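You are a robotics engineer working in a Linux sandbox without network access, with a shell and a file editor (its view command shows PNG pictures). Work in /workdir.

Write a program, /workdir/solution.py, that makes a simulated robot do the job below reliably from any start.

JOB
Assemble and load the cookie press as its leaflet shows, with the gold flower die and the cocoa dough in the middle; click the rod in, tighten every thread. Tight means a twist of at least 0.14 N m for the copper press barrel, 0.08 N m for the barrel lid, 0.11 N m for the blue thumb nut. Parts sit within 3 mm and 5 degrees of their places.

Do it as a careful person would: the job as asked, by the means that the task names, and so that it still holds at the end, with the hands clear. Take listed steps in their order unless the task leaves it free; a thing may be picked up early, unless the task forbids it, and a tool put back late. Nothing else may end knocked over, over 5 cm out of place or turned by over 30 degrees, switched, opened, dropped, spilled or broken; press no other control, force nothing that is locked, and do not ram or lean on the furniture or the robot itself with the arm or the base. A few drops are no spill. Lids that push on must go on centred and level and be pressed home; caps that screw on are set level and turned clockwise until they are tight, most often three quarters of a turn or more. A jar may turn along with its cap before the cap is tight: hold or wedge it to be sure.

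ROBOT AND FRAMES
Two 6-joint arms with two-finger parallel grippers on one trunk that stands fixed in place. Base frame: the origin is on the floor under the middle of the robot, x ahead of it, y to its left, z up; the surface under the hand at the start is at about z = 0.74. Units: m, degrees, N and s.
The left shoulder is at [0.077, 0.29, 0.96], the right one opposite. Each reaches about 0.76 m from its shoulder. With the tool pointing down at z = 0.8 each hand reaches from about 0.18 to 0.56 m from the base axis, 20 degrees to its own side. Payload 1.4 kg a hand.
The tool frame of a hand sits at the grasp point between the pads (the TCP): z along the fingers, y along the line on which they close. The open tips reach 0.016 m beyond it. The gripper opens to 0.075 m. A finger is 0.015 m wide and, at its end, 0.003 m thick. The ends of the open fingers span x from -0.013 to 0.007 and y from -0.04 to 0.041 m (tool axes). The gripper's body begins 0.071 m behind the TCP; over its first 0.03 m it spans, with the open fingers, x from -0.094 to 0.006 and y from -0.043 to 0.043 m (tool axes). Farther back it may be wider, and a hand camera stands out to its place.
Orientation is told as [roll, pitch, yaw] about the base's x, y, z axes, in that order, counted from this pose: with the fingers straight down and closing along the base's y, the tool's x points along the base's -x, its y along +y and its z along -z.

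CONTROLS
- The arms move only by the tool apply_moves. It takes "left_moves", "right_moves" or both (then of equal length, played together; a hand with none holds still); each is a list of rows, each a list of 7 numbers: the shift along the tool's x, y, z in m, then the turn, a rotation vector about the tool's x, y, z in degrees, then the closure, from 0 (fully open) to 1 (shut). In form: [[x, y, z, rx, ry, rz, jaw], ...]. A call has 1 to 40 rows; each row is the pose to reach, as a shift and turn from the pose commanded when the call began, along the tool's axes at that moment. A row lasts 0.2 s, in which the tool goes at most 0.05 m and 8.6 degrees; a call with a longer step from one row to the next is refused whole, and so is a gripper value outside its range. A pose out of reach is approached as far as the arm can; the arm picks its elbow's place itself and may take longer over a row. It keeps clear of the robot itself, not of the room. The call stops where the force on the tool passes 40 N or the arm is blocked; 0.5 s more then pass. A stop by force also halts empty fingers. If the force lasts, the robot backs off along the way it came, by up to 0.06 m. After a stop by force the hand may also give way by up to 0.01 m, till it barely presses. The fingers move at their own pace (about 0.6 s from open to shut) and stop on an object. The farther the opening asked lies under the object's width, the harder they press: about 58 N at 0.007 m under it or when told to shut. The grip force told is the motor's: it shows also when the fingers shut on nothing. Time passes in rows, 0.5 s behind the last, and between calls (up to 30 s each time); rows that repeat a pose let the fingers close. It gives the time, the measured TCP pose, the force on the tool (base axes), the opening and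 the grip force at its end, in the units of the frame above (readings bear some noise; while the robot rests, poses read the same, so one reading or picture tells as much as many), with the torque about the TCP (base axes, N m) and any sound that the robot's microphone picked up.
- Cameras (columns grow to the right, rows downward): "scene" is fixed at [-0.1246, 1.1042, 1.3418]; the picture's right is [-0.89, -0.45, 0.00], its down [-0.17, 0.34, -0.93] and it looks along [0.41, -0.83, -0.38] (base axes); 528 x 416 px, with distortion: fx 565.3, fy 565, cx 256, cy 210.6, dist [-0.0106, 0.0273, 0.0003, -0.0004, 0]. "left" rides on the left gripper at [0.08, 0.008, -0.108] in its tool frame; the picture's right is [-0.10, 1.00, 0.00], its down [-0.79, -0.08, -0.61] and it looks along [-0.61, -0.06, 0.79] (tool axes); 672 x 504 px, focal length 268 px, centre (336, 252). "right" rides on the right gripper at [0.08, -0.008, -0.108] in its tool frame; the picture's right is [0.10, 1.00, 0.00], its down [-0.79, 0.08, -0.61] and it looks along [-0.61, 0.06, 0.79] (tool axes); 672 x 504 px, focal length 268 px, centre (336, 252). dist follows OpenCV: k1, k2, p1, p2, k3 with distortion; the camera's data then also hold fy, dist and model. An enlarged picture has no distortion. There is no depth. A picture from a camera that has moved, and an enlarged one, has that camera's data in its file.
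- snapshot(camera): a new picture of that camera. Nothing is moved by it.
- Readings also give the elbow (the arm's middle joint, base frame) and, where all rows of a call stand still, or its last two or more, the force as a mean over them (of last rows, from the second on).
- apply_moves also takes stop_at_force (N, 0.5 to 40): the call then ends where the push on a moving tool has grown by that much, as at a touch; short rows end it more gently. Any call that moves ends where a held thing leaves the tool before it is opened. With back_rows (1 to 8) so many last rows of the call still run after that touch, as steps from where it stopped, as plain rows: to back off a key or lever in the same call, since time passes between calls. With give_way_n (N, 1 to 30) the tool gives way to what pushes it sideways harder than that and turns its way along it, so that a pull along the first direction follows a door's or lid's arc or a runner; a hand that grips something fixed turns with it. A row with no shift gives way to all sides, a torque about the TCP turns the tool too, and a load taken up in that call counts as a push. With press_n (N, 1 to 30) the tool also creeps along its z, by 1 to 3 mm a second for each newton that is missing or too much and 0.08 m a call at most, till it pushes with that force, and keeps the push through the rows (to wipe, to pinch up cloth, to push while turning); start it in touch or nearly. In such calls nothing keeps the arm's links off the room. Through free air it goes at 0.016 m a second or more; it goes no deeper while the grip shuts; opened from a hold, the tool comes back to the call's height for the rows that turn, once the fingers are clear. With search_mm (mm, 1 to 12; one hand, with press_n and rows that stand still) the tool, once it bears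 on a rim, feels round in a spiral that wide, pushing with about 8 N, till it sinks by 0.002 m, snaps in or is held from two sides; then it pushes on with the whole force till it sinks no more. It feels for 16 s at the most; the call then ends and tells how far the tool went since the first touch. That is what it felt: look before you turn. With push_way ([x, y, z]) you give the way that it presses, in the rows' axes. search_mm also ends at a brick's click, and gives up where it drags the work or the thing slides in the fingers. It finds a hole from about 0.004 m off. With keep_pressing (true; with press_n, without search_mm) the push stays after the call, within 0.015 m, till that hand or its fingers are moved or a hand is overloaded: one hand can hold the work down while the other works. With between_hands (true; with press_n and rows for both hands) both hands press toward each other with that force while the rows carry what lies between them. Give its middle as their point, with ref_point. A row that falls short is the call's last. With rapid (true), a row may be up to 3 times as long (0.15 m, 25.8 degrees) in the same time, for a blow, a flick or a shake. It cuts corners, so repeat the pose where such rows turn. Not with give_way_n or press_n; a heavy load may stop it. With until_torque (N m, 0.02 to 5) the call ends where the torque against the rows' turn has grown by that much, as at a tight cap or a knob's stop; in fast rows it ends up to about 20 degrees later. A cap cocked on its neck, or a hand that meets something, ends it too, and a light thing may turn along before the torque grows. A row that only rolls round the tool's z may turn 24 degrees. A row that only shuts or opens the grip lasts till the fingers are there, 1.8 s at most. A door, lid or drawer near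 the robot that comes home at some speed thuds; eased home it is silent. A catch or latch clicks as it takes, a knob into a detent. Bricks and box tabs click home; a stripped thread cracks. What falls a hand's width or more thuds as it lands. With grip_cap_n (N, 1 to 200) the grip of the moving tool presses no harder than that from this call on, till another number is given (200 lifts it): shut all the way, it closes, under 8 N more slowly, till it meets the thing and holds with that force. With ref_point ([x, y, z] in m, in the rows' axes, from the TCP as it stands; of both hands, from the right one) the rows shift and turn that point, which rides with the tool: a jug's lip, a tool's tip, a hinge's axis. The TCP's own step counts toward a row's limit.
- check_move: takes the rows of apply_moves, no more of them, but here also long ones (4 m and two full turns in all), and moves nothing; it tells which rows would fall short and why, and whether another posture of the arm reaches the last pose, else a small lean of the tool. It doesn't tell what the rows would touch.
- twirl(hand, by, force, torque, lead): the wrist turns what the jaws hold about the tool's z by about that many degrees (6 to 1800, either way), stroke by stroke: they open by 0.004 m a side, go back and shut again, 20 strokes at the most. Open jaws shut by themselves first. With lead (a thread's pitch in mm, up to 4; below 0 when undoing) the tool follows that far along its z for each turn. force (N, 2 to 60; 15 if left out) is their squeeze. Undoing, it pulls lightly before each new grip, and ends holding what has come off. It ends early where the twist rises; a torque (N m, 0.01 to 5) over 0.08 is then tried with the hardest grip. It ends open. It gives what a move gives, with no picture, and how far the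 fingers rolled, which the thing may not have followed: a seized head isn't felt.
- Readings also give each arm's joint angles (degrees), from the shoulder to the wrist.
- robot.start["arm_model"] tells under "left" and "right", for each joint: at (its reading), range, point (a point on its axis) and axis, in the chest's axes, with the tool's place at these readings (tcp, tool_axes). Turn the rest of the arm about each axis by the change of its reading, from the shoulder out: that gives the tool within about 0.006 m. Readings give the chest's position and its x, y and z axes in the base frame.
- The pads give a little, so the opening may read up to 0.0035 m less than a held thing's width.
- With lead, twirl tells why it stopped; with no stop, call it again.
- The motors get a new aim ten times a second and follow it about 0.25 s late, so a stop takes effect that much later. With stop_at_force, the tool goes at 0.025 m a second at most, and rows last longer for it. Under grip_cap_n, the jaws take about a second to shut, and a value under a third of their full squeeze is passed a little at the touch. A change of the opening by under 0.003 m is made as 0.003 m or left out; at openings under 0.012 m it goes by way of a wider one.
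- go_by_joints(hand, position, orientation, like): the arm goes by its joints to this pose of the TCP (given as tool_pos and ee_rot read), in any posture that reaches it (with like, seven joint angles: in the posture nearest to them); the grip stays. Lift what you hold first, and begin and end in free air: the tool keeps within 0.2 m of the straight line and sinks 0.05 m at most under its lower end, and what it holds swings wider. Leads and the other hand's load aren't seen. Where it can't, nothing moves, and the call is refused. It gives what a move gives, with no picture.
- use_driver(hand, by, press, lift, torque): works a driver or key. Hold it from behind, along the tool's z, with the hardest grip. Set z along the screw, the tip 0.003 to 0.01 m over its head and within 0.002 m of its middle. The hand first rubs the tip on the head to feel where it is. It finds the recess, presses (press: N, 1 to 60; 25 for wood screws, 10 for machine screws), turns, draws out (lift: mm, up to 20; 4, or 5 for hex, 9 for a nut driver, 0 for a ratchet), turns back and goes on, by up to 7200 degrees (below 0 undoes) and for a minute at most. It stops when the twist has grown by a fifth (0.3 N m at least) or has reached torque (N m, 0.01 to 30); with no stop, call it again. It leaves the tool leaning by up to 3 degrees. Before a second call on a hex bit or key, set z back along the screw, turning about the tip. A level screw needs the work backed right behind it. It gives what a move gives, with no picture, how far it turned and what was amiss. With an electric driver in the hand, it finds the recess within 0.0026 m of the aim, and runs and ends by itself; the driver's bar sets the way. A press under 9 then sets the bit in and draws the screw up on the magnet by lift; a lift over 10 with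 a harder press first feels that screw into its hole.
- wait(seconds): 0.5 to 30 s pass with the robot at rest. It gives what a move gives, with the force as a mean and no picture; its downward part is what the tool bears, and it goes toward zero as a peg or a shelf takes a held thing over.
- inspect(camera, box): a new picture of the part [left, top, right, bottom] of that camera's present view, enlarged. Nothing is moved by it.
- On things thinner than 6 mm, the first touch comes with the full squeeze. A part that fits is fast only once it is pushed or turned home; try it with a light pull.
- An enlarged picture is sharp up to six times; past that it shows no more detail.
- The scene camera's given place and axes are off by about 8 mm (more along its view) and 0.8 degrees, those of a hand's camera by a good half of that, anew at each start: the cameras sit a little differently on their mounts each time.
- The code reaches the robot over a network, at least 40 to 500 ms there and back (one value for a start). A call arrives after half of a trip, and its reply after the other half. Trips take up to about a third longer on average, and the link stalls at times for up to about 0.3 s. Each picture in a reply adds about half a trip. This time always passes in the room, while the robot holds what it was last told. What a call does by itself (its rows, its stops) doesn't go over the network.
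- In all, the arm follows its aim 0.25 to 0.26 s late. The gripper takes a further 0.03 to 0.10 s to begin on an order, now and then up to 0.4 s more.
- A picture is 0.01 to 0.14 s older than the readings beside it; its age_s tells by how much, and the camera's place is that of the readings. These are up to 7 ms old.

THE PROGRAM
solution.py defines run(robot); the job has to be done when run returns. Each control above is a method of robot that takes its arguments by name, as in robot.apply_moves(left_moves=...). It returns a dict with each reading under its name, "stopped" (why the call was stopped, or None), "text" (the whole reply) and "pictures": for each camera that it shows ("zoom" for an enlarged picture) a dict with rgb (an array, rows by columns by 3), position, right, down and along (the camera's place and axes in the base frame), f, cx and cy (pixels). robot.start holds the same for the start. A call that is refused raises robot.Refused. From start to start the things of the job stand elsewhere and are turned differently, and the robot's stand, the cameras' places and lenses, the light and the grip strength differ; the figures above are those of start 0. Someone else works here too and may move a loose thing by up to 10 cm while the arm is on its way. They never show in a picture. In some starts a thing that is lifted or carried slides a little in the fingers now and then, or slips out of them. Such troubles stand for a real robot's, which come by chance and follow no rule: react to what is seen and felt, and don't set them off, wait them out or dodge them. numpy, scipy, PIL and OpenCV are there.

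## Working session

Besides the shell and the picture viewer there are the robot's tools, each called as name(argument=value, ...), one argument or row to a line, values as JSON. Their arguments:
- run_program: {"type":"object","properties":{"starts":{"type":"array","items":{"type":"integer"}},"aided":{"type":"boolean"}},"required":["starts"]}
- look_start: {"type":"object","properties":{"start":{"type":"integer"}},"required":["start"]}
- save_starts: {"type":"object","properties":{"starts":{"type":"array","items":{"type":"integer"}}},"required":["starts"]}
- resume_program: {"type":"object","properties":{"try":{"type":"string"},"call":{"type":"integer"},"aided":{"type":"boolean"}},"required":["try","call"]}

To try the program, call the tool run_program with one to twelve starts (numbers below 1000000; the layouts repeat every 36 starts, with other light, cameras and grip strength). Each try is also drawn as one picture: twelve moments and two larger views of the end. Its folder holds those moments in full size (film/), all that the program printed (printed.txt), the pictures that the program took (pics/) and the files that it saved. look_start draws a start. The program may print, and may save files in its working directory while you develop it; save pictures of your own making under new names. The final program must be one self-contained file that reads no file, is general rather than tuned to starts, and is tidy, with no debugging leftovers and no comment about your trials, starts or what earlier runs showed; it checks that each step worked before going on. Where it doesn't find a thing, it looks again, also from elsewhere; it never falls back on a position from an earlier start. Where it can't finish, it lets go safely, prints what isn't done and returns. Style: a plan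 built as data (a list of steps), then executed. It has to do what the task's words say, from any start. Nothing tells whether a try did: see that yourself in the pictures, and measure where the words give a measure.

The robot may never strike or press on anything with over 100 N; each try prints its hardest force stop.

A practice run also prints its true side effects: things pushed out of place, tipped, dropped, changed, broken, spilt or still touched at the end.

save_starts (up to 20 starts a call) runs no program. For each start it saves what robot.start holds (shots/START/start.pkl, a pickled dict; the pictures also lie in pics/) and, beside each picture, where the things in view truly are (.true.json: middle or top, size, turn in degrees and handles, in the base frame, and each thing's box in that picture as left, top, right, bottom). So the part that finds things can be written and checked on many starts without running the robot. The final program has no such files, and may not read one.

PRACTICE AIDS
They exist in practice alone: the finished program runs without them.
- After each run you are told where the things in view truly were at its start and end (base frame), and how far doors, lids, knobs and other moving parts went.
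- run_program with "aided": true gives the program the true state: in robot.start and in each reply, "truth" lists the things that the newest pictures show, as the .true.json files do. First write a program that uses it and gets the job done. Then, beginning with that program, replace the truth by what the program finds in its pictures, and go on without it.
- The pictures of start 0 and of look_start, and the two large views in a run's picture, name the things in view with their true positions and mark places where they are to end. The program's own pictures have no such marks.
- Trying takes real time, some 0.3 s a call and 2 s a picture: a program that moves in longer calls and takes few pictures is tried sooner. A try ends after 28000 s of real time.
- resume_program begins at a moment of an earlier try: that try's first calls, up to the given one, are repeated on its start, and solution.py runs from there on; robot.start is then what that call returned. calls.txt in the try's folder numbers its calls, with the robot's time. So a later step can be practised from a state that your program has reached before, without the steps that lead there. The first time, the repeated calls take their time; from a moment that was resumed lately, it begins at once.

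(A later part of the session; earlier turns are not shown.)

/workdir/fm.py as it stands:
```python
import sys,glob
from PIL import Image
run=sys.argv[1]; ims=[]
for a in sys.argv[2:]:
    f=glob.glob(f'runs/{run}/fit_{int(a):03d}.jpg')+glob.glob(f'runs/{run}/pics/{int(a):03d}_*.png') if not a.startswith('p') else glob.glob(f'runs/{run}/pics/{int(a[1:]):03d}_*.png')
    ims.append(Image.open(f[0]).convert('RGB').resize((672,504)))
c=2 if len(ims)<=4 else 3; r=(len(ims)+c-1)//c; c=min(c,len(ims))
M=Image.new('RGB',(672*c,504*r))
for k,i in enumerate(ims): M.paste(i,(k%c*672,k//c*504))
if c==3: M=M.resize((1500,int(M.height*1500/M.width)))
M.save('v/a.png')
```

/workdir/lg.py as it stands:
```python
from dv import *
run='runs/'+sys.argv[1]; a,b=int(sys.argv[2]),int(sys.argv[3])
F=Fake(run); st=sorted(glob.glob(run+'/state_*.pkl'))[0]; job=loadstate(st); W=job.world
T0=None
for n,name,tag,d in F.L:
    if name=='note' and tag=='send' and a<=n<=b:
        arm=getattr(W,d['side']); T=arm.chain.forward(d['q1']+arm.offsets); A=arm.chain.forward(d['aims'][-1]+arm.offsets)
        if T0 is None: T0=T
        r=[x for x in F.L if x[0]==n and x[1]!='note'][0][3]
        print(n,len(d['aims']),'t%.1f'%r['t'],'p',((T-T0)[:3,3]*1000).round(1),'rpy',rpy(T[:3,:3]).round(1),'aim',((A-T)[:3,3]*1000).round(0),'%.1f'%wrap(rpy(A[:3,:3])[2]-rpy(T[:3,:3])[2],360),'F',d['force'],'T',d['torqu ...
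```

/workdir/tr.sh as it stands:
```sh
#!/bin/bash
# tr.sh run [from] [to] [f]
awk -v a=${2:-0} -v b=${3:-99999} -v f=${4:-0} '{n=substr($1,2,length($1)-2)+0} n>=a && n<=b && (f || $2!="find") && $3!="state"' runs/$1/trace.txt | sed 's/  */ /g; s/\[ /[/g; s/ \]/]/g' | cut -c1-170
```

View /workdir/v/a.png

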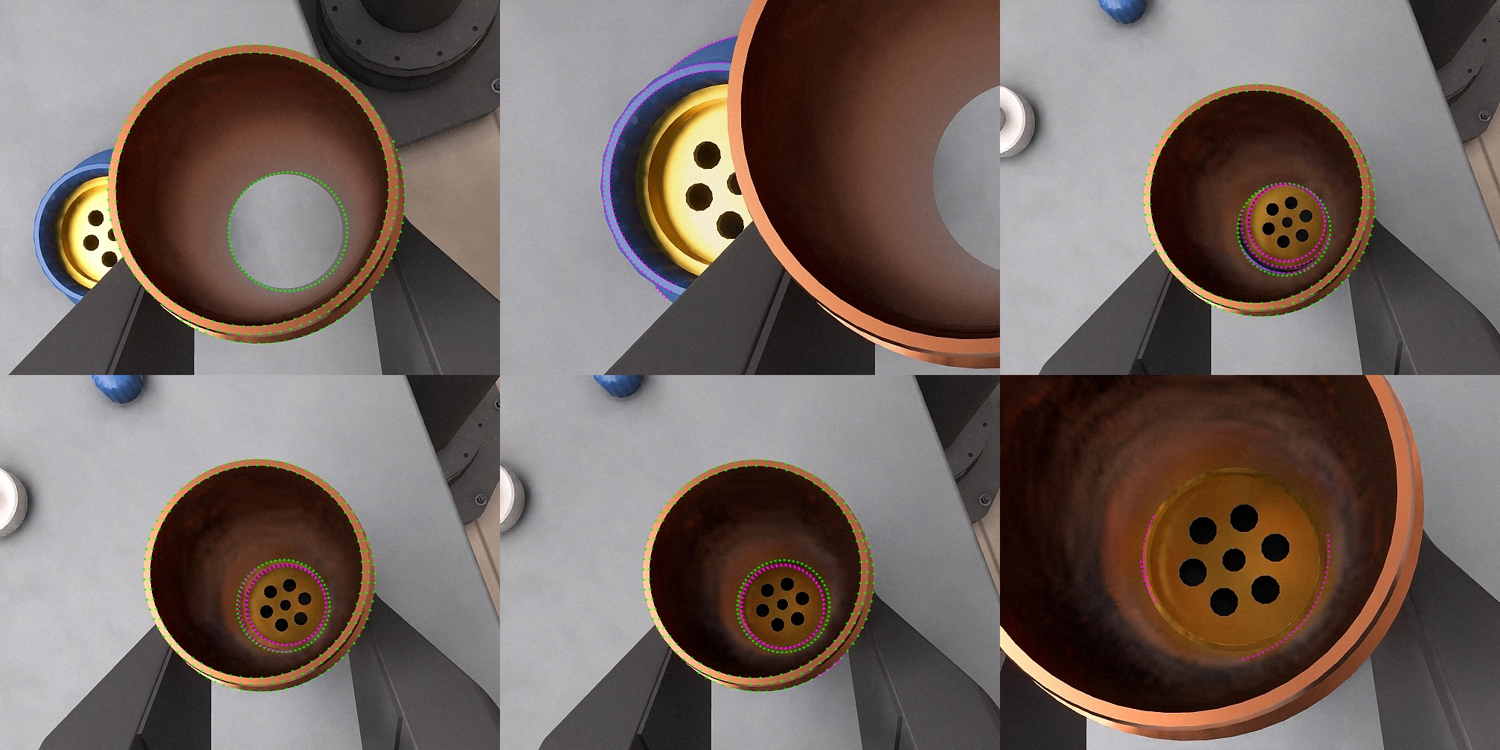

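```bash
cd /workdir && ./tr.sh 073_start27 440 484 1 | grep -v flick; python3 lg.py 073_start27 447 507 | cut -c1-130 | awk 'NR<6 || NR>24' | head -50; python3 fm.py 073_start27 446 449 481 482 2>&1 | tail -1; ls runs/073_start27/fit_4[4-8]*
```

```text
[442] lower from 139.1 to 124.1 reached 125.7 off [-0.53 0.24] tilt 0.6 F [0.3 0.1 -0.8]
[445] find foot sup 0.84 seen 865 shift [-2.14 -0.27 -0.18] turn [-0.08 0.1 0.]
[446] find rod sup 0.73 seen 185 shift [-0.39 0.57 1.4] turn [-0.14 -0.26 0.]
[446] in_place rod True [-0.24 0.47 122.4] tilt 0.5
[446] == step 10 click rod
[448] find foot sup 0.85 seen 911 shift [1.89 -0.04 -0.02] turn [0.04 -0.03 -0.]
[449] find rod sup 0.72 seen 182 shift [0.19 0.02 -2.12] turn [0.01 0.62 0.]
[476] STOPPED stopped in row 2 (left hand): the force on the tool passed its limit at 75 N (the readings are from after the stop); the commanded pose is now the measured 
[477] !! click rod: the rod did not click
[480] find foot sup 0.84 seen 917 shift [0.73 1.11 0.83] turn [-0.07 -0.1 0.]
[481] find rod sup 0.75 seen 175 shift [0.01 -0.17 -0.49] turn [-0.01 0.55 0.01]
447 8 t613.3 p [0. 0. 0.] rpy [-0.   0.1 -0.2] aim [-0.  0. -5.] 0.1 F [-1.1 -0.4  1. ] T [ 0.01 -0.01  0.02] w49.6 
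450 1 t614.6 p [ 5.3  0.2 -1.1] rpy [-0.2 -1.1 -0.1] aim [ 1.  2. -0.] 0.1 F [ 1.2 -0.3 -0.3] T [0.03 0.03 0.03] w49.6 
451 1 t615.4 p [ 5.2 -0.2 -1.1] rpy [-0.2 -1.1 -0.1] aim [0. 1. 0.] 0.1 F [ 0.9  0.  -0.2] T [ 0.04  0.02 -0.01] w49.6 
452 2 t616.4 p [ 7.8  0.8 -5.8] rpy [-0.1 -0.7 -0.1] aim [-3. -0.  4.] 0.1 F [-0.3 -0.5 -0.9] T [ 0.01  0.   -0.03] w49.6 
453 2 t617.4 p [ 6.8  0.1 -5.6] rpy [-0.1 -0.8 -0.2] aim [-2.  0.  4.] 0.2 F [-0.8  0.8 -1. ] T [-0.02 -0.08 -0.04] w49.6 
473 2 t637.3 p [  8.4  -1.5 -11.8] rpy [-0.1 -0.7 -0.2] aim [-3.  2. -0.] 0.2 F [-0.1  0.3 -1. ] T [-0.01 -0.05 -0.06] w49.6 
474 2 t638.3 p [  0.1  -2.9 -15.9] rpy [-0.1 -0.7 -0.1] aim [5. 4. 3.] 0.1 F [-0.5 -0.5  0.3] T [ 0.   -0.11  0.  ] w49.6 
475 2 t639.3 p [  6.8  -2.3 -17.7] rpy [-0.1 -0.6  0. ] aim [-2.  3.  5.] -0.0 F [-0.2 -0.7 -1.1] T [-0.03 -0.06 -0.01] w49.6 
476 2 t640.4 p [ 13.7  -4.  -69.1] rpy [-0.2 -2.1  0. ] aim [-9.  5. 56.] -0.0 F [0.  0.1 3.2] T [ 0.09 -0.05 -0.01] w49.6 
477 12 t643.4 p [11.7 -3.4 15.7] rpy [-0.1 -1.9  0. ] aim [ 2. -0.  7.] 0.1 F [-0.4  0.5 -0.9] T [ 0.   -0.03  0.  ] w49.6 
479 3 t645.4 p [ 3.6  0.5 -2.7] rpy [-0.  -0.2  0.3] aim [-0.  1.  2.] -0.4 F [ 3.1 -1.3  0.8] T [0.05 0.04 0.05] w49.6 
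482 1 t646.7 p [ 5.8  2.  -2.8] rpy [-0.  -0.8 -0.3] aim [2. 1. 4.] -0.0 F [ 0.7 -0.1  0.4] T [0.01 0.02 0.05] w49.6 
483 1 t647.5 p [ 5.6  1.8 -2.7] rpy [-0.  -0.8 -0.2] aim [0. 0. 0.] -0.2 F [ 0.  -0.3  0.2] T [-0.02 -0.03 -0.01] w49.6 
484 2 t648.5 p [ 8.1 -0.4 -4.4] rpy [ 0.1 -0.2 -0.4] aim [-2.  2.  2.] 0.0 F [-1.6  1.  -0.3] T [ 0.   -0.07 -0.02] w49.6 
485 2 t649.5 p [ 8.4 -2.9 -6.6] rpy [ 0.1 -0.3 -0.4] aim [-2.  5.  3.] 0.0 F [-0.3  1.3  0.4] T [-0.01 -0.08 -0.01] w49.6 
486 2 t650.5 p [  6.2  -5.5 -10.6] rpy [ 0.1 -0.3 -0.4] aim [-0.  7.  7.] 0.0 F [-0.9 -0.4 -0.9] T [-0.03 -0.07  0.01] w49.6 
487 2 t651.5 p [  2.4  -1.  -14.7] rpy [ 0.1 -0.4 -0.2] aim [ 3.  3. 10.] -0.2 F [-0.6 -0.2 -0.9] T [-0.03 -0.05  0.06] w49.6 
488 2 t652.5 p [ -0.   -1.4 -15. ] rpy [ 0.1 -0.4 -0.2] aim [ 6.  3. 10.] -0.2 F [-0.2 -0.7 -0.7] T [ 0.01 -0.08 -0.01] w49.6 
489 2 t653.5 p [ -0.7  -0.9 -16. ] rpy [ 0.1 -0.3 -0.2] aim [ 7.  3. 11.] -0.2 F [-0.3  0.1 -0.6] T [-0.02 -0.1   0.  ] w49.6 
490 2 t654.6 p [  5.3  -3.1 -14.4] rpy [ 0.1 -0.2 -0.3] aim [1. 5. 9.] -0.1 F [ 0.2  0.8 -1.3] T [ 0.03 -0.02 -0.04] w49.6 
491 2 t655.7 p [ -2.8  -5.  -12.4] rpy [-0.  -0.5 -0.4] aim [9. 7. 6.] 0.0 F [-0.9  0.6 -0.4] T [ 0.01 -0.05 -0.02] w49.6 
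492 2 t656.7 p [  0.3  -3.7 -11. ] rpy [-0.  -0.5 -0.3] aim [6. 6. 4.] -0.1 F [0.2 0.  0. ] T [ 0.   -0.05 -0.02] w49.6 
493 2 t657.7 p [ -3.5  -3.1 -12.9] rpy [-0.  -0.4 -0.3] aim [9. 5. 6.] -0.1 F [-0.3  0.7 -0.1] T [ 0.02 -0.03  0.01] w49.6 
494 2 t658.7 p [ 2.4 -1.9 -8.8] rpy [-0.  -0.6 -0.2] aim [3. 4. 1.] -0.2 F [ 0.3 -0.7 -0.1] T [-0.02 -0.07  0.08] w49.6 
495 2 t659.7 p [ 7.2 -0.7 -8.3] rpy [-0.  -0.5 -0.1] aim [-1.  3.  0.] -0.3 F [ 1.3 -0.2 -1. ] T [-0.04 -0.09  0.  ] w49.6 
496 2 t660.7 p [ 8.6  1.6 -6.2] rpy [ 0.1 -0.2 -0.2] aim [-3.  0. -3.] -0.2 F [-0.2  0.1 -1. ] T [ 0.04 -0.03  0.03] w49.6 
497 2 t661.7 p [ 9.6  1.5 -9.4] rpy [ 0.1 -0.3 -0.2] aim [-4.  0.  0.] -0.2 F [ 0.6 -0.6 -0.7] T [ 0.01 -0.05  0.01] w49.6 
498 2 t662.7 p [  6.8  -1.6 -15.9] rpy [ 0.1 -0.4 -0.3] aim [-1.  3.  6.] -0.1 F [ 0.  -0.1 -0.8] T [ 0.   -0.09 -0.03] w49.6 
499 2 t663.6 p [  3.    1.  -18.9] rpy [ 0.1 -0.3 -0.3] aim [3. 1. 9.] -0.1 F [ 0.  -0.2 -0.9] T [ 0.02 -0.04  0.02] w49.6 
500 2 t664.7 p [  5.7   4.5 -19.3] rpy [ 0.1 -0.2 -0.2] aim [ 0. -3.  8.] -0.2 F [ 0.1 -1.1 -0.1] T [-0.01 -0.06  0.02] w49.6 
501 2 t665.6 p [  8.    5.3 -18.6] rpy [ 0.1 -0.3 -0.1] aim [-2. -3.  7.] -0.3 F [ 0.5 -0.6 -0.5] T [ 0.05 -0.07  0.  ] w49.6 
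502 2 t666.6 p [  4.9   0.4 -17.1] rpy [ 0.1 -0.3 -0.4] aim [1. 2. 5.] 0.0 F [ 0.   0.3 -0.5] T [ 0.05 -0.07 -0.03] w49.6 
503 2 t667.6 p [  3.3  -0.2 -17.9] rpy [ 0.1 -0.4 -0.4] aim [3. 2. 6.] 0.0 F [ 0.1  0.8 -0.5] T [ 0.01 -0.06 -0.04] w49.6 
504 2 t668.6 p [  3.8  -1.8 -23.8] rpy [ 0.1 -0.3 -0.4] aim [ 2.  4. 11.] 0.0 F [ 1.1 -0.6 -1. ] T [ 0.   -0.06 -0.03] w49.6 
505 2 t669.6 p [  4.5  -4.7 -18.6] rpy [ 0.1 -0.3 -0.4] aim [1. 7. 5.] 0.0 F [0.7 0.9 0.1] T [-0.01 -0.06 -0.03] w49.6 heard: snap
506 6 t671.5 p [ 4.6 -8.  18.4] rpy [ 0.1 -0.3 -0.3] aim [0. 3. 6.] -0.2 F [-1.5  0.1 -1.1] T [-0.05 -0.01  0.  ] w49.6 
507 21 t676.4 p [ -75.4 -188.3 -170. ] rpy [ -0.3  -9.6 -59.7] aim [-3.  2. -4.] -0.7 F [0.8 0.2 1.1] T [0.04 0.02 0.  ] w72.8 
IndexError: list index out of range
runs/073_start27/fit_445.jpg
runs/073_start27/fit_446.jpg
runs/073_start27/fit_448.jpg
runs/073_start27/fit_449.jpg
runs/073_start27/fit_480.jpg
runs/073_start27/fit_481.jpg
```

```bash
cd /workdir && grep -n "PALM\|palm" exp/*.py | cut -c1-220 | head -30; ls exp | tr '\n' ' '; grep -h "snap" -B1 runs/067*/trace.txt runs/07*/trace.txt | grep flick | awk '{print $NF}' | tr '\n' ' '
```

```text
exp/c1.py:3:    tools = pose(apply(rod.T, [0, 0, 0.106])) @ TURNS @ pose(axes=FINGERS_DOWN) @ pose(-PALM_POINT)
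exp/c1.py:8:    return arm, pose(apply(rod.T, [0, 0, 0.094]), tools[costs.argmin(), :3, :3]) @ pose(-PALM_POINT)
exp/c1.py:15:        arm.slide(shifted(touch, g * UP), within=0.0015, point=PALM_POINT); arm.relax()
exp/c2.py:3:    tools = pose(apply(rod.T, [0, 0, 0.106])) @ TURNS @ pose(axes=FINGERS_DOWN) @ pose(-PALM_POINT)
exp/c2.py:8:    return arm, pose(apply(rod.T, [0, 0, 0.094]), tools[costs.argmin(), :3, :3]) @ pose(-PALM_POINT)
exp/c2.py:12:    arm.slide(shifted(touch, g * UP), within=0.0015, point=PALM_POINT); arm.relax()
exp/c2.py:20:    arm.slide(shifted(touch, 0.006 * UP), within=0.0015, point=PALM_POINT); arm.relax()
exp/c3.py:3:    tools = pose(apply(rod.T, [0, 0, 0.106])) @ TURNS @ pose(axes=FINGERS_DOWN) @ pose(-PALM_POINT)
exp/c3.py:8:    return arm, pose(apply(rod.T, [0, 0, 0.094]), tools[costs.argmin(), :3, :3]) @ pose(-PALM_POINT)
exp/c3.py:12:    arm.slide(shifted(touch, g * UP), within=0.0015, point=PALM_POINT); arm.relax()
exp/c3.py:20:    arm.slide(shifted(touch, 0.006 * UP), within=0.0015, point=PALM_POINT); arm.relax()
exp/c3.py:31:    arm.slide(shifted(touch, 0.017 * UP), within=0.0015, point=PALM_POINT); arm.relax()
exp/c4.py:1:PALM_POINT = np.array([-0.025, 0, -0.064])
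exp/c4.py:4:    tools = pose(apply(rod.T, [0, 0, 0.106])) @ TURNS @ pose(axes=FINGERS_DOWN) @ pose(-PALM_POINT)
exp/c4.py:9:    return arm, pose(apply(rod.T, [0, 0, 0.094]), tools[costs.argmin(), :3, :3]) @ pose(-PALM_POINT)
exp/c4.py:13:    arm.slide(shifted(touch, g * UP), within=0.0015, point=PALM_POINT); arm.relax()
exp/c4.py:21:    arm.slide(shifted(touch, 0.006 * UP), within=0.0015, point=PALM_POINT); arm.relax()
exp/c5.py:1:PALM_POINT = np.array([-0.025, 0, -0.064])
exp/c5.py:4:    tools = pose(apply(rod.T, [0, 0, 0.106])) @ TURNS @ pose(axes=FINGERS_DOWN) @ pose(-PALM_POINT)
exp/c5.py:9:    return arm, pose(apply(rod.T, [0, 0, 0.094]), tools[costs.argmin(), :3, :3]) @ pose(-PALM_POINT)
exp/c5.py:13:    arm.slide(shifted(touch, g * UP), within=0.0015, point=PALM_POINT); arm.relax()
exp/c5.py:21:    arm.slide(shifted(touch, 0.006 * UP), within=0.0015, point=PALM_POINT); arm.relax()
exp/c5.py:30:    arm.slide(shifted(touch, (g + 0.004) * UP), within=0.0015, point=PALM_POINT)
exp/c5.py:31:    arm.slide(shifted(touch, g * UP), within=0.001, point=PALM_POINT); arm.relax()
exp/c5.py:32:    g0 = apply(arm.tool, PALM_POINT) - apply(touch, PALM_POINT)
exp/c5.py:33:    arm.send(np.array([arm.aim + arm.bearing(arm.q, PALM_POINT, F), arm.aim]), rapid=True)
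exp/c5.py:34:    print('F %.0f gap' % F, g0 * 1000, 'after', (apply(arm.tool, PALM_POINT) - apply(touch, PALM_POINT)) * 1000, arm.heard, (arm.stopped or '')[40:90])
exp/c6.py:1:PALM_POINT = np.array([-0.025, 0, -0.064])
exp/c6.py:4:    tools = pose(apply(rod.T, [0, 0, 0.106])) @ TURNS @ pose(axes=FINGERS_DOWN) @ pose(-PALM_POINT)
exp/c6.py:9:    return arm, pose(apply(rod.T, [0, 0, 0.094]), tools[costs.argmin(), :3, :3]) @ pose(-PALM_POINT)
c1.py c2.py c3.py c4.py c5.py c6.py clib.py common.py dev.py e2.py e3.py e4.py e5.py full.py g1.py h1.py m1.py m10.py m11.py m12.py m13.py m14.py m15.py m16.py m17.py m18.py m19.py m2.py m20.py m21.py m22.py m23.py m24.py m25.py m26.py m27.py m28.py m3.py m4.py m5.py m6.py m7.py m8.py m9.py s1.py 60.4 59.6 63.0 61.6 60.9 61.2 60.6 57.9 57.1 61.7 59.4 62.7 59.9 57.4 57.5 88.7 60.4 59.5 58.8 58.4 59.4 59.7 63.0 
```

```bash
cd /workdir && cat exp/c4.py; echo ------; cat exp/clib.py; echo -----; cat exp/h1.py; for r in 060_start0 060_start2 061_start2 062_start2 063_start2 064_start2; do echo == $r; tail -14 runs/$r/printed.txt | cut -c1-150; done
```

```text
PALM_POINT = np.array([-0.025, 0, -0.064])
def over_rod(job, gap_):
    rod, arm = job.world.named('rod'), job.worker
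    tools = pose(apply(rod.T, [0, 0, 0.106])) @ TURNS @ pose(axes=FINGERS_DOWN) @ pose(-PALM_POINT)
    costs = job.planner.awkwardness(arm, tools, 0.08, 0.05, job.world.pressed)
    job.hands.approach(arm, tools[costs.argmin()], 0.08, 0.05)
    job.hands.spot(arm, job.foot, least=0.3)
    job.hands.spot(arm, rod, PERCHED, least=0.3)
    return arm, pose(apply(rod.T, [0, 0, 0.094]), tools[costs.argmin(), :3, :3]) @ pose(-PALM_POINT)

def tap(arm, touch, g, D, hold=0):
    arm.heard = ''
    arm.slide(shifted(touch, g * UP), within=0.0015, point=PALM_POINT); arm.relax()
    g0 = (arm.tool - touch)[2, 3]
    low = arm.chain.solve(shifted(arm.chain.forward(arm.aim), -D * UP))[0]
    arm.send(np.array([low] * (1 + hold) + [arm.aim]), rapid=True)
    print('D %.0f gap %.1f' % (D * 1000, g0 * 1000), 'after %.1f' % ((arm.tool - touch)[2, 3] * 1000), arm.heard, (arm.stopped or '')[:70])
    return arm.heard
def ramp(arm, touch, top=0.05):
    arm.heard = ''
    arm.slide(shifted(touch, 0.006 * UP), within=0.0015, point=PALM_POINT); arm.relax()
    A = arm.chain.forward(arm.aim); out = []
    for d in np.arange(0.004, top, 0.002):
        arm.send(np.array([arm.chain.solve(shifted(A, -d * UP))[0]] * 4))
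        out.append('%.0f:%.1f/%.1f' % (d * 1000, (arm.tool - touch)[2, 3] * 1000, arm.force[2]))
        if arm.heard: break
    print(' '.join(out), arm.heard)
def run(robot):
    robot = begin(robot); job = load_state(); job.world.left.rest()
    arm, touch = over_rod(job, 0)
    tap(arm, touch, 0.016, 0.045)
    for k in range(3): tap(arm, touch, 0.024, 0.07)
    for k in range(3): tap(arm, touch, 0.03, 0.085)
    ramp(arm, touch, 0.02)
    job.hands.rise(arm, 0.08)
------
PALM_POINT = np.array([-0.025, 0, -0.064])
def over_rod(job, gap_):
    rod, arm = job.world.named('rod'), job.worker
    tools = pose(apply(rod.T, [0, 0, 0.106])) @ TURNS @ pose(axes=FINGERS_DOWN) @ pose(-PALM_POINT)
    costs = job.planner.awkwardness(arm, tools, 0.08, 0.05, job.world.pressed)
    job.hands.approach(arm, tools[costs.argmin()], 0.08, 0.05)
    job.hands.spot(arm, job.foot, least=0.3)
    job.hands.spot(arm, rod, PERCHED, least=0.3)
    return arm, pose(apply(rod.T, [0, 0, 0.094]), tools[costs.argmin(), :3, :3]) @ pose(-PALM_POINT)

def tap(arm, touch, g, D, hold=0):
    arm.heard = ''
    arm.slide(shifted(touch, g * UP), within=0.0015, point=PALM_POINT); arm.relax()
    g0 = (arm.tool - touch)[2, 3]
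    low = arm.chain.solve(shifted(arm.chain.forward(arm.aim), -D * UP))[0]
    arm.send(np.array([low] * (1 + hold) + [arm.aim]), rapid=True)
    print('D %.0f gap %.1f' % (D * 1000, g0 * 1000), 'after %.1f' % ((arm.tool - touch)[2, 3] * 1000), arm.heard, (arm.stopped or '')[:70])
    return arm.heard
def ramp(arm, touch, top=0.05):
    arm.heard = ''
    arm.slide(shifted(touch, 0.006 * UP), within=0.0015, point=PALM_POINT); arm.relax()
    A = arm.chain.forward(arm.aim); out = []
    for d in np.arange(0.004, top, 0.002):
        arm.send(np.array([arm.chain.solve(shifted(A, -d * UP))[0]] * 4))
        out.append('%.0f:%.1f/%.1f' % (d * 1000, (arm.tool - touch)[2, 3] * 1000, arm.force[2]))
        if arm.heard: break
    print(' '.join(out), arm.heard)
def shove(arm, touch, g, F):
    arm.heard = ''
    arm.slide(shifted(touch, (g + 0.004) * UP), within=0.0015, point=PALM_POINT)
    arm.slide(shifted(touch, g * UP), within=0.001, point=PALM_POINT); arm.relax()
    g0 = apply(arm.tool, PALM_POINT) - apply(touch, PALM_POINT)
    arm.send(np.array([arm.aim + arm.bearing(arm.q, PALM_POINT, F), arm.aim]), rapid=True)
    print('F %.0f gap' % F, g0 * 1000, 'after', (apply(arm.tool, PALM_POINT) - apply(touch, PALM_POINT)) * 1000, arm.heard, (arm.stopped or '')[40:90])
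    return arm.heard
-----
def run(robot):
    global TAP_STROKE
    TAP_STROKE = (0.09, 0.13)[int(abs(robot.start['left_tool_pos'][0]) * 1e4) % 2]
    rise = Hands.rise
    def lazy(self, arm, height):
        if self.world.heard('snap'): return
        rise(self, arm, height)
    Hands.rise = lazy
    job = dev_run(robot, 0, 11)
    arm = job.worker
    z = lambda: (apply(arm.chain.forward(arm.aim + arm.offsets), PALM_POINT)[2] - TABLE - 0.215) * 1000
    if job.world.heard('snap'):
        print('D', TAP_STROKE, 'snap at %.1f' % z(), job.world.heard('crash'))
        for k in range(50):
            if job.world.heard('crash') or arm.stopped: break
            arm.flick(TAP_STROKE, TAP_STEP)
        print('end at %.1f' % z(), job.world.heard('crash'), arm.stopped)
== 060_start0
[65] stand foot: the left arm was stopped: stopped in row 1 (left hand): the held thing left the tool; the commanded pose is now the measured one
[273] insert honey: the honey is not in the fingers
[695] screw lid: the lid is not screwed home
[719] screw lid: the lid is not screwed home
[742] screw lid: the lid is not screwed home
[789] screw lid: the lid is not screwed home
[812] screw lid: the lid is not screwed home
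[847] screw lid: the lid is not screwed home
[848] Not done from screw lid
== 060_start2
[520] click rod: the rod did not click
[576] click rod: the rod did not click
[628] click rod: the rod did not click
[685] click rod: the rod did not click
[741] click rod: the rod did not click
[792] click rod: the rod did not click
[794] Not done from click rod
== 061_start2
[506] gap 69.7 aim 69.9 after [-2.51  0.23 61.38]  None
[510] gap 65.1 aim 65.4 after [ 3.88 -2.65 62.93]  None
[513] gap 64.4 aim 64.5 after [-2.06 -1.32 61.66]  None
[516] gap 61.3 aim 61.5 after [-0.29 -0.95 54.39]  None
[519] gap 59.8 aim 60.2 after [ 1.88  0.34 56.45] heard: snap None
[522] gap 59.9 aim 60.1 after [ 1.58  1.6  58.82]  None
[527] gap 56.1 aim 55.7 after [-1.34  1.66 49.75]  None
[531] gap 53.1 aim 53.6 after [ 0.94 -3.11 48.18]  None
[535] gap 52.4 aim 51.9 after [-1.71 -1.12 43.17]  None
[540] gap 49.2 aim 49.5 after [ 6.5   1.58 42.08]  None
[544] gap 49.2 aim 48.8 after [ 2.67  0.84 41.49]  None
[548] gap 45.7 aim 45.6 after [-0.28  3.66 44.32]  None
[552] gap 44.2 aim 43.9 after [ 7.32 -2.56  4.61]  stopped in row 2 (left hand): the force on the tool passed its limit at 77 N (the readings are from
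[557] gap 40.8 aim 42.6 after [ 1.77 -0.66 28.73]  None
== 062_start2
[471] D 90 gap 55.9 after 52.8  
[476] D 90 gap 54.6 after 45.9 heard: snap 
[502] 4:5.3/1.5 6:4.8/3.5 8:4.6/4.0 10:4.0/5.7 12:3.2/7.3 14:2.8/8.5 16:2.7/9.7 18:2.1/10.1 20:2.0/10.8 22:1.5/11.8 24:1.3/12.9 26:1.0/13.1 28:0.2/13.
== 063_start2
[471] after 12.1 heard: crash 
== 064_start2
[471] D 45 gap 15.5 after 10.4 heard: snap 
[474] D 70 gap 23.9 after 16.3  
[479] D 70 gap 22.3 after 14.6  
[483] D 70 gap 24.4 after 16.0  
[486] D 85 gap 29.8 after 16.0  
[489] D 85 gap 28.6 after -2.1  stopped in row 2 (left hand): the force on the tool passed its limit a
[492] D 85 gap 29.6 after 19.8  
[503] 4:4.6/0.6 6:3.0/1.1 8:2.2/1.1 10:0.5/1.1 12:-1.8/1.8 14:-2.0/3.9 16:-2.4/5.3 18:-2.8/7.6 
```

```bash
cd /workdir && for s in 23 24 25 26 27 28 29 30; do echo -n "$s: "; grep -A1 "find press" runs/073_start$s/trace.txt | awk '/find press/{s=$5; n=$7} /sight/{if ($3!=p) printf " | %s", $3; p=$3; printf " %s/%s", s, n}'; echo; done
```

```text
23:  | die 0.85/315 0.85/312 0.83/311 0.82/311 | barrel 0.59/352 0.57/308 0.64/308 0.50/267
24:  | die 0.84/320 0.83/319 0.80/328 | barrel 0.42/339 0.67/305 0.59/329 0.51/309 | honey 0.87/439 0.89/420 | cocoa 0.92/405 0.92/409 | honey 0.84/296 0.82/296 | piston 0.86/285 0.84/283 | rod 0.78/385 0.81/405 | lid 0.82/544 0.83/545 0.83/541 | handle 0.83/507 0.83/525 | nut 0.81/186 0.79/185 0.79/181 0.79/186 0.80/181 0.81/183 0.80/180
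25:  | die 0.89/325 0.87/321 0.86/364 | barrel 0.60/324 0.59/307 0.47/308 0.51/281 | honey 0.90/250 0.91/261 | cocoa 0.93/272 0.94/271 | honey 0.94/264 0.93/272 0.93/271 | piston 0.90/348 0.91/373 | rod 0.81/428 0.80/438 0.79/442 0.82/397 0.80/425 | lid 0.77/516 0.77/497 0.77/493 0.77/506 | handle 0.83/655 0.83/669 | nut 0.83/158 0.85/165 0.81/167 0.82/163 0.80/159 0.83/159 0.82/162 0.79/162 0.78/164 0.78/165 0.74/161 0.74/156 0.75/161 0.51/181 0.50/162 0.43/194 0.43/194 0.41/195
26:  | die 0.81/319 0.83/309 0.84/322 | barrel 0.74/377 0.64/453 0.63/453 0.55/413 | honey 0.90/249 0.90/273 0.89/274 | cocoa 0.94/270 0.94/272 | honey 0.90/276 0.90/274 | piston 0.90/280 0.92/288 0.92/280 0.94/284 0.93/285 0.93/292 | rod 0.76/442 0.75/438 0.74/441 | lid 0.71/450 | handle 0.81/495 0.80/470 0.80/482 | nut 0.60/216 0.63/214 0.66/206 0.63/206 0.62/201 0.53/208 0.51/205
27:  | die 0.85/313 0.82/316 0.82/318 0.79/320 | barrel 0.52/317 0.43/285 0.43/308 0.40/249 | honey 0.84/265 0.87/283 | cocoa 0.86/407 0.86/414 | honey 0.88/367 0.87/373 0.87/375 | piston 0.87/366 0.87/382 | rod 0.86/367 0.85/377 | lid 0.81/439 0.80/439 0.81/441 | handle 0.77/681 0.79/689 0.78/683 0.79/682 0.78/688 | nut 0.53/282 0.53/280
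28:  | die 0.81/329 0.81/311 0.79/310 0.83/363 | barrel 0.67/295 0.68/417 0.68/421 0.60/378 | honey 0.86/267 0.88/281 | cocoa 0.89/402 0.90/419 | honey 0.85/313 0.87/310 0.84/310 | piston 0.90/427 0.88/425 | rod 0.41/135 0.09/415 0.09/410
29:  | die 0.72/313 0.74/317 0.71/313 0.71/353 | barrel 0.61/331 0.58/371 0.57/370 0.42/353 | honey 0.78/413 0.77/415 | cocoa 0.81/413 0.84/413 | honey 0.78/386 0.79/414 | piston 0.77/470 0.76/497 | rod 0.78/385 0.78/416 | lid 0.73/540 0.72/545 | handle 0.73/436 0.75/472 | nut 0.67/183 0.63/190
30:  | die 0.87/308 0.88/297 0.84/298 0.84/301 | barrel 0.65/317 0.71/309 0.68/249 0.73/248 | honey 0.92/245 0.93/276 0.93/268 | cocoa 0.93/416 0.93/420 | honey 0.88/291 0.88/291 | piston 0.90/402 0.90/415 | rod 0.93/360 0.92/367 0.93/370 | lid 0.79/455 0.79/461 0.79/455 | handle 0.83/484 0.82/507 | nut 0.77/218 0.73/229 0.74/227
```

```bash
cd /workdir && cat src/eyes.py src/planner.py
```

```text
SURVEY = {
    "left": [(2, 14, 76, 71, 101, -87), (60, -7, 109, 74, 119, -69), (13, 2, 91, 80, 92, -13), (12, 23, 65, 81, 83, -13),
             (38, -6, 85, 81, 98, 21), (-3, 8, 88, 77, 81, 34), (22, -10, 101, 81, 87, 39), (40, 11, 85, 80, 94, 73),
             (3, 20, 61, 80, 74, 83), (10, 46, 58, 76, 90, 55), (45, 45, 58, 76, 100, -40), (-11, 45, 60, 80, 75, -80)],
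    "right": [(45, 1, 101, 51, 112, -82), (62, 8, 82, 64, 114, -80), (20, 11, 72, 78, 87, -47), (37, 20, 69, 76, 88, -16),
              (41, 37, 41, 81, 76, 37), (34, 28, 60, 81, 66, 50), (39, 18, 76, 79, 80, 50), (13, 9, 88, 70, 60, 53),
              (58, 20, 66, 74, 90, 54), (35, 46, 58, 76, 90, 55), (57, 45, 58, 76, 100, -40), (22, 45, 60, 80, 75, -80)],
}
FROM_AFAR = np.array([0.003, 0.003, 0.0015, 0.01, 0.01, 0.12])
DIE_SEATS = [pose([x, 0, 0.02]) for x in (-0.08, 0, 0.08)]


class Eyes:
    """Finding the things on the table."""

    def __init__(self, world):
        self.world = world

    def look_round(self, arm, postures):
        pictures = []
        self.world.park(self.world.other(arm))
        for q in np.radians(postures):
            if not arm.held:
                arm.open_on_the_way(0.075)
            if self.world.clearance(arm, q[None])[0] > 0.03:
                self.world.travel(arm, arm.chain.forward(q))
                pictures.append(arm.picture())
        return pictures

    def landmark(self, thing, pictures):
        """Sightings of a thing in pictures whose poses are still some degrees off: those on which most of them agree."""
        found = []
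        for picture in pictures:
            for T, score in patches([picture], LOOKS[thing.name], 2):
                way = T[:3, 3] - picture.T[:3, 3]
                side = unit(np.cross(way, UP))
                thing.T = T
                fit = self.world.find(picture, thing, [0.004, 0.004, 0.06 * np.linalg.norm(way), 0.04, 0.04, 0.04],
                                      np.array([side, np.cross(unit(way), side), unit(way)]).T, count=2)
                if fit and fit.support > 0.55:
                    found.append((picture, fit, score * (fit.support - 0.5)))
        thing.T = None
        if not found:
            return []
        places = np.array([fit.T[:2, 3] for _, fit, _ in found])
        near = spatial.distance.cdist(places, places) < 0.045
        agreed = near[np.argmax(near @ [weight for _, _, weight in found])]
        thing.T = pose([*np.median(places[agreed], 0), TABLE])
        return [(picture, thing, apply(inv(picture.T), thing.middle(fit.T))) for (picture, fit, _), ok in zip(found, agreed) if ok]

    def fits(self, thing, T, pictures, count):
        """Fits of a thing, put at T, in the pictures that show that place best."""
        i, j = np.rint((T[:2, 3] - GRID[0, 0]) / CELL).astype(int).clip(8, np.array(GRID.shape[:2]) - 9)
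        weights = [from_above(picture, 0.012)[1][i - 8:i + 9, j - 8:j + 9].min() for picture in pictures]
        thing.T = T
        found = [(pictures[k], self.world.find(pictures[k], thing, FROM_AFAR, count=1))
                 for k in np.argsort(weights)[::-1][:count] if weights[k] > 0]
        return [(picture, fit) for picture, fit in found if fit]

    def weigh(self, thing, guess, pictures):
        """How well the edges bear out a thing near a guessed pose, and the pose that they agree on."""
        found = [fit for _, fit in self.fits(thing, guess, pictures, 5)]
        if not found:
            return 0.0, guess
        turn = np.median([rotvec(fit.T[:3, :3] @ guess[:3, :3].T)[2] for fit in found])
        shift = np.median([thing.middle(fit.T) for fit in found], 0) - thing.middle(guess)
        return np.mean([fit.merit for fit in found]), shifted(turned(guess, turn * UP, thing.middle(guess)), shift * [1, 1, 0])

    def search(self, thing, pictures, near=None):
        """Find a thing by its colour and check it by its edges; near is a place and a distance to keep to."""
        look, before = LOOKS[thing.name], thing.T
        taken = [other for other in self.world.standing() if other is not thing and other.name not in BEDS.get(thing.name, ())
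                 and not (thing.name == "foot" and other in self.world.pressed)]
        best = look.least, None
        for T, score in patches(pictures, look, 10, near):
            if any(other.distance(T[:3, 3] + look.height * UP) < 0.004 for other in taken):
                continue
            T = shifted(T, self.world.ground(thing, T[:3, 3]) * UP)
            tries = [self.weigh(thing, T @ lie, pictures) for lie in look.lies]
            tries.append(self.weigh(thing, max(tries, key=first)[1], pictures))
            best = max(best, *[(merit + 0.2 * score, T) for merit, T in tries], key=first)
            if best[0] > 0.88:
                break
        thing.T = before
        if best[1] is not None:
            self.world.move(thing, best[1])
        return best[1] is not None

    def look_for(self, thing):
        """Find a thing again, from those postures first that look at where it was."""
        last, pictures = thing.middle(), []

        def askance(arm, posture):
            seen = apply(inv(arm.chain.forward(np.radians(posture)) @ arm.mount), last)
            return np.linalg.norm(seen[:2]) / max(seen[2], 0.01) + 4 * np.linalg.norm(seen)

        views = {arm: sorted(SURVEY[arm.side], key=lambda posture: askance(arm, posture)) for arm in self.world.arms}
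        nearer, farther = sorted(views, key=lambda arm: (bool(arm.held), askance(arm, views[arm][0])))
        for arm, postures, near in ((nearer, views[nearer][:4], (last, 0.14)), (nearer, views[nearer][4:], (last, 0.25)),
                                    (farther, views[farther], None)):
            pictures += self.look_round(arm, postures)
            if pictures and self.search(thing, pictures, near):
                return True
        return False

    def take_stock(self, pictures):
        """Calibrate the arms and find everything in the pictures. Gives the names of what is missing."""
        world = self.world
        world.things = [Thing(name) for name in ("foot", "lid", "nut")]
        sightings = [sighting for thing in world.things for sighting in self.landmark(thing, pictures)]
        if len(sightings) < 8:
            return ["foot"]
        world.calibrate(sightings, pictures)
        world.things, missing = [], []
        for name in ("die holder", "plate", "cocoa", "honey", "honey", "foot", "lid", "nut", "barrel", "rod holder", "handle", "piston"):
            thing = Thing(name)
            if name == "die holder":
                thing.body += [(DIE, seat) for seat in DIE_SEATS]
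            bed = [other for other in world.things if other.name in BEDS.get(name, ())]
            if not self.search(thing, pictures, (bed[0].T[:3, 3], 0.075) if bed else None):
                missing.append(name)
                continue
            world.things.append(thing)
            if name == "die holder":
                self.sort_dies(thing, pictures)
            if name == "rod holder":
                world.things.append(Thing("rod", shifted(thing.T, 0.008 * UP)))
        marks = [thing for thing in world.things if thing.name not in ("rod", "barrel", "plate", "die holder")]
        world.calibrate([(picture, thing, apply(inv(picture.T), thing.middle(fit.T))) for thing in marks
                         for picture, fit in self.fits(thing, thing.T, pictures, 24) if fit.support > 0.55], pictures)
        for thing in world.things:
            if thing.name in ("barrel", "plate", "die holder"):
                self.search(thing, pictures, (thing.middle(), 0.03))
        if not missing:
            world.named("rod").T[:2, 3] = world.named("rod holder").T[:2, 3]
        self.map_table(pictures)
        return missing

    def sort_dies(self, holder, pictures):
        gold = colour_map(pictures, LOOKS["die"].height, LOOKS["die"].colour)[0]
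        seats = [holder.T @ seat for seat in DIE_SEATS]
        seats.sort(key=lambda T: -gold[np.linalg.norm(GRID - T[:2, 3], axis=-1) < 0.02].mean())
        holder.body = holder.body[:1]
        self.world.things += [Thing(name, T) for name, T in zip(("die", "other die", "other die"), seats)]

    def map_table(self, pictures):
        """The table's outline, and blocks for whatever else stands on it: a large one is the leaflet, leaning back."""
        share, weight = colour_map(pictures, 0.0, bare)
        free = cv2.morphologyEx(np.uint8(share > 0.5), cv2.MORPH_OPEN, np.ones((5, 5)))
        labels, _ = ndimage.label(free)
        top = labels == np.argmax(np.bincount(labels[labels > 0]))
        self.world.table = spatial.ConvexHull(GRID[top]).equations
        known = np.zeros(top.shape, np.uint8)
        for thing in self.world.things:
            cv2.fillConvexPoly(known, cv2.convexHull(np.int32((thing.corners()[:, :2] - GRID[0, 0]) / CELL)[:, ::-1].copy()), 1)
        rest = (share < 0.3) & (weight > 0.05) & (self.world.inside(GRID) > 0.006) & (cv2.dilate(known, np.ones((7, 7))) == 0)
        labels, count = ndimage.label(cv2.morphologyEx(np.uint8(rest), cv2.MORPH_OPEN, np.ones((9, 9))))
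        for cells in (GRID[labels == k + 1] for k in range(count)):
            plan = cells[spatial.ConvexHull(cells).vertices] * 1000
            height = 265 if np.ptp(cells[:, 1]) > 0.25 and len(cells) * CELL ** 2 > 0.025 else 45
            corners = np.vstack([np.c_[plan, np.zeros(len(plan))], np.c_[plan + [0.55 * height, 0], np.full(len(plan), height)]])
            self.world.things.append(Thing("clutter", pose(TABLE * UP), [Block(corners)]))


SHAFT_HOLDS = np.array([pose(0.158 * UP, hand_axes(yaw, -lean)) @ pose([0, 0, -0.008]) for yaw in range(0, 360, 10) for lean in (86, 92)])


def azimuth(way):
    return math.degrees(math.atan2(way[1], way[0]))


class Move:
    """One way to carry a part: the arm, the part's pose as it is taken, the grasp, and the pose that it is brought to."""

    def __init__(self, cost, arm=None, start=None, grasp=None, end=None):
        self.cost, self.arm, self.start, self.grasp, self.end = cost, arm, start, grasp, end


class Planner:
    """Chooses arms, grasps and places."""

    def __init__(self, world):
        self.world = world
        self.site = None

    def awkwardness(self, arm, tools, rise, width, ignore=()):
        """A cost for each tool pose; infinite where it, or the pose that much above it, is out of the question."""
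        flat = tools.reshape(-1, 4, 4)
        both = np.stack([flat, flat + pose(rise * UP) - np.eye(4)])
        q, room = arm.chain.solve(both)
        room = room.min(0)
        sight = np.linspace(PAD, arm.mount[:3, 3], 8)[1:5]
        cost = np.full(len(flat), np.inf)
        fit = np.flatnonzero((room > 0.05) & (flat[:, 2, 2] < 0.1))
        if len(fit):
            clear = self.world.clearance(arm, q[:, fit], width, ignore=ignore, alone=True).min(0)
            lean = np.degrees(np.arccos(-flat[fit, 2, 2].clip(-1, 1)))
            camera = (both[1, fit] @ arm.mount)[:, 0, 3]
            farther = both[1, fit]
            farther[:, :2, 3] += 0.01 * unit(farther[:, :2, 3] - arm.base[:2])
            points = np.einsum("kij,nj->kni", flat[fit, :3, :3], sight) + flat[fit, None, :3, 3]
            blind = np.any([other.distance(points).min(1) < 0.003 for other in self.world.standing() if other not in ignore], 0)
            cost[fit] = np.where(clear > 0.003, (lean / 20) ** 2 + 0.02 / np.maximum(clear, 0.001) + 0.15 / room[fit]
                                 + 0.3 * q[0, fit, 5] ** 2 + 0.7 * (q[0, fit, 4] - math.pi / 2) ** 2
                                 + 100 * np.maximum(0.18 - camera, 0) + 3 * blind + 6 * (arm.chain.solve(farther)[1] < 0.03), np.inf)
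        return cost.reshape(tools.shape[:-2])

    def handling(self, arm, thing, T):
        """For each of the part's grasps: the cost of holding it at T, and the turn of T about its own axis that is best for that."""
        part = PARTS[thing.name]
        poses = T @ part.turns
        ignore = [thing] + (self.world.pressed if self.world.on_press(thing.middle(T)) else [])
        cost = self.awkwardness(arm, poses @ part.grasps[:, None], part.rise, opening_for(thing), ignore) + part.askew / 10
        return cost.min(1), poses[np.arange(len(poses)), cost.argmin(1)]

    def fitting(self, arm, thing, ends):
        """For each of the part's grasps: the cost of putting it into the press, and the best of the poses at its entry."""
        part = PARTS[thing.name]
        rise = max(self.world.top() - ends[0, 2, 3], 0) + 0.012
        cost = self.awkwardness(arm, ends @ part.grasps[:, None], rise, part.opening, [thing] + self.world.pressed)
        cost[~part.fit] = np.inf
        return cost.min(1), ends[cost.argmin(1)]

    def best_move(self, thing, starts, ends):
        """The cheapest pairing of what handling or fitting gave for each arm."""
        moves = [Move(here[k] + there[k], arm, start[k], grasp, end[k])
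                 for arm, (here, start), (there, end) in zip(self.world.arms, starts, ends)
                 for k, grasp in enumerate(PARTS[thing.name].grasps)]
        return min(moves, key=lambda move: move.cost)

    def each_arm(self, method, *arguments):
        return [method(arm, *arguments) for arm in self.world.arms]

    def free_spots(self, thing, obstacles, margin, spacing):
        points = GRID[::spacing, ::spacing].reshape(-1, 2)
        points = np.c_[points, np.full(len(points), TABLE + 0.003)]
        room = np.min([other.distance(points) for other in obstacles if other is not thing], 0)
        return points[(self.world.inside(points) > margin + 0.015) & (room > margin)] - 0.003 * UP

    def lies(self, thing, worker):
        """Poses on free spots of the table, handy for the working arm, in which a part can be left."""
        half = {"barrel": 0.03, "handle": 0.03}.get(thing.name, thing.body[0][0].radius)
        spots = self.free_spots(thing, self.world.standing(), half + 0.018, 6)
        spots = spots[np.linalg.norm(spots - self.site, axis=1) > 0.09 + half]
        far = [np.linalg.norm(spots - arm.base, axis=1) for arm in (worker, self.world.other(worker))]
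        order, chosen = np.argsort(np.abs(far[0] - 0.4) + np.maximum(far[1] - 0.48, 0) * 0.5), []
        for spot in spots[order]:
            if len(chosen) < 14 and all(np.linalg.norm(spot - other) > 0.035 for other in chosen):
                chosen.append(spot)
        if thing.name not in ("barrel", "handle"):
            return [pose(spot) for spot in chosen]
        flat = LOOKS[thing.name].lies[0]
        found = [T @ flat for spot in chosen for T in spun(pose(spot), azimuth(worker.base - spot) + np.arange(-90, 91, 30))]
        others = [other for other in self.world.standing() if other is not thing]
        return [T for T in found if min(other.distance(thing.corners(T)).min() for other in others) > 0.012
                and self.world.inside(thing.corners(T)).min() > 0.025]

    def detour(self, thing, worker, ends):
        """The best move to a free spot from which the part can then be brought to the ends; its cost counts both legs."""
        starts, best = self.each_arm(self.handling, thing, thing.T), Move(np.inf)
        for lie in self.lies(thing, worker):
            there = self.each_arm(self.handling, thing, lie)
            move = self.best_move(thing, starts, there)
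            move.cost = 3.5 + 0.3 * move.cost + self.best_move(thing, there, ends).cost
            best = min(best, move, key=lambda move: move.cost)
        return best

    def sweep(self, arm, thing, point, other=None):
        """The widest range of yaws, clockwise, through which a hand can turn a part at a point.

        other gives the joint angles of the other arm if it is near."""
        yaws = azimuth(point - arm.base) + np.arange(140, -141, -5)
        q, room = arm.chain.solve(spun(pose(point), yaws) @ THREADS[thing.name].grasp)
        width = PARTS[thing.name].opening
        ignore = [thing] + [near for near in self.world.standing() if np.linalg.norm((near.middle() - point)[:2]) < 0.03]
        good = (room > 0.12) & (self.world.clearance(arm, q, width, ignore=ignore, alone=True) > 0.012)
        if other is not None:
            good &= self.world.apart(arm, q, width, other) > 0.012
        runs, count = ndimage.label(good)
        return yaws[runs == np.argmax(np.bincount(runs[good]))] if count else yaws[:0]

    def hold(self, worker, point, handle=None, margin=0.002):
        """The cost and the pose of the best hold that the other hand can take of the rod while the nut is screwed on.

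        The fingers pass under the handle only from its side; handle is its yaw, if that is settled."""
        holder, nut = self.world.other(worker), self.world.named("nut")
        tools = pose(point) @ SHAFT_HOLDS
        q, room = holder.chain.solve(np.stack([tools @ pose([0, 0, -back]) for back in (0, 0.02, 0.06)]))
        gone = [thing for thing in self.world.things if thing.name in PARTS]
        best = np.inf, None
        for k in np.flatnonzero(room.min(0) > 0.03 + 3 * margin):
            askew = 0 if handle is None else abs(wrap(azimuth(tools[k, :3, 2]) - handle + 90, 180))
            clear = self.world.clearance(holder, q[:, k], PARTS["rod"].opening, ignore=gone, alone=True).min()
            strokes = self.sweep(worker, nut, point + PARTS["nut"].rest * UP, q[0, k]) if clear > margin and askew < 30 else []
            if len(strokes) > 10:
                cost = 80 / len(strokes) + 0.15 / room[:, k].min() + 0.01 / clear + 0.7 * (q[0, k, 4] - math.pi / 2) ** 2
                best = min(best, (cost + (askew / 18) ** 2, tools[k]), key=first)
        return best

    def reach(self, thing, worker, parts, site=None):
        """The cost of taking a part when its turn comes: with those before it gone, and the press at the site if one is given.

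        The rod cannot be put down on the way, so the same hand has to get it into the press."""
        world, now = self.world, self.world.things
        world.things = [other for other in now if other.name != "foot" and other not in parts[:parts.index(thing)]]
        if site is not None:
            world.things.append(Thing("press", pose(site), [FOOT] if thing.name in ("die", "barrel") else WHOLE_PRESS))
        costs = []
        for arm in world.arms:
            cost = self.handling(arm, thing, thing.T)[0]
            if thing.name == "rod" and site is not None:
                ends = pose(site + PARTS["rod"].entry * UP) @ TURNS @ PARTS["rod"].grasps[:, None]
                cost = cost + self.awkwardness(arm, ends, 0.02, 0.02, world.things[-1:]).min(1) - 4 * (arm is not worker)
            costs.append(cost.min() + 4 * (arm is not worker))
        world.things = now
        return min(*costs, np.inf if thing.name == "rod" and site is not None else 60)

    def choose_site(self):
        """Where the press is built, by which arm, and the parts that have to be cleared away from there first."""
        world = self.world
        foot = world.named("foot")
        parts = [thing for name in list(PARTS)[1:] for thing in world.things if thing.name == name]
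        loose = [thing for thing in parts if thing.name in ("barrel", "piston", "lid", "handle", "nut")]
        spots = self.free_spots(foot, [thing for thing in world.things if thing not in loose], 0.052, 4)
        crowd = sum(np.clip((0.1 - thing.distance(spots + 0.005 * UP)) / 0.03, 0, 1.5) for thing in loose)
        ranked = []
        for worker in world.arms:
            far = [np.linalg.norm((spots - arm.base)[:, :2], axis=1) for arm in (worker, world.other(worker))]
            cost = ((far[0] - 0.3) / 0.035) ** 2 + (np.maximum(0.54 - far[1], 0) / 0.03) ** 2 + (np.maximum(far[1] - 0.68, 0) / 0.03) ** 2
            cost += np.maximum(0.3 - spots[:, 0], 0) / 0.03 + np.maximum(0.08 - world.inside(spots), 0) / 0.02
            ranked += [(own + crowding, own, worker, spot) for own, crowding, spot in zip(cost, crowd, spots) if own < 12]
        unhindered = {(thing, arm): self.reach(thing, arm, parts) for thing in parts for arm in {entry[2] for entry in ranked}}
        best, tried = (np.inf,), []
        for _, cost, worker, spot in sorted(ranked, key=first):
            if len(tried) >= 14 and np.isfinite(best[0]) or any(np.linalg.norm(spot - other) < 0.02 for other in tried):
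                continue
            tried.append(spot)
            cost += self.hold(worker, spot, margin=0.01)[0]
            cost += 0.3 * self.awkwardness(worker, spun(pose(spot), SPINS) @ PARTS["foot"].grasps[1], 0.03, 0.073, loose + [foot]).min()
            in_the_way = []
            for thing in parts if np.isfinite(cost) else []:
                reach = self.reach(thing, worker, parts, spot)
                if thing in loose and (reach > unhindered[thing, worker] + 5 or thing.distance(spot + 0.005 * UP) < 0.062):
                    in_the_way.append(thing)
                cost += 0.4 * (unhindered[thing, worker] + 6 if thing in in_the_way else reach)
            best = min(best, (cost, spot, worker, in_the_way), key=first)
        if not np.isfinite(best[0]):
            raise Trouble("there is no room to build the press")
        self.site = best[1]
        return best[2:]


def opening_for(thing):
    return 0.06 if thing.name == "handle" else PARTS[thing.name].opening
```

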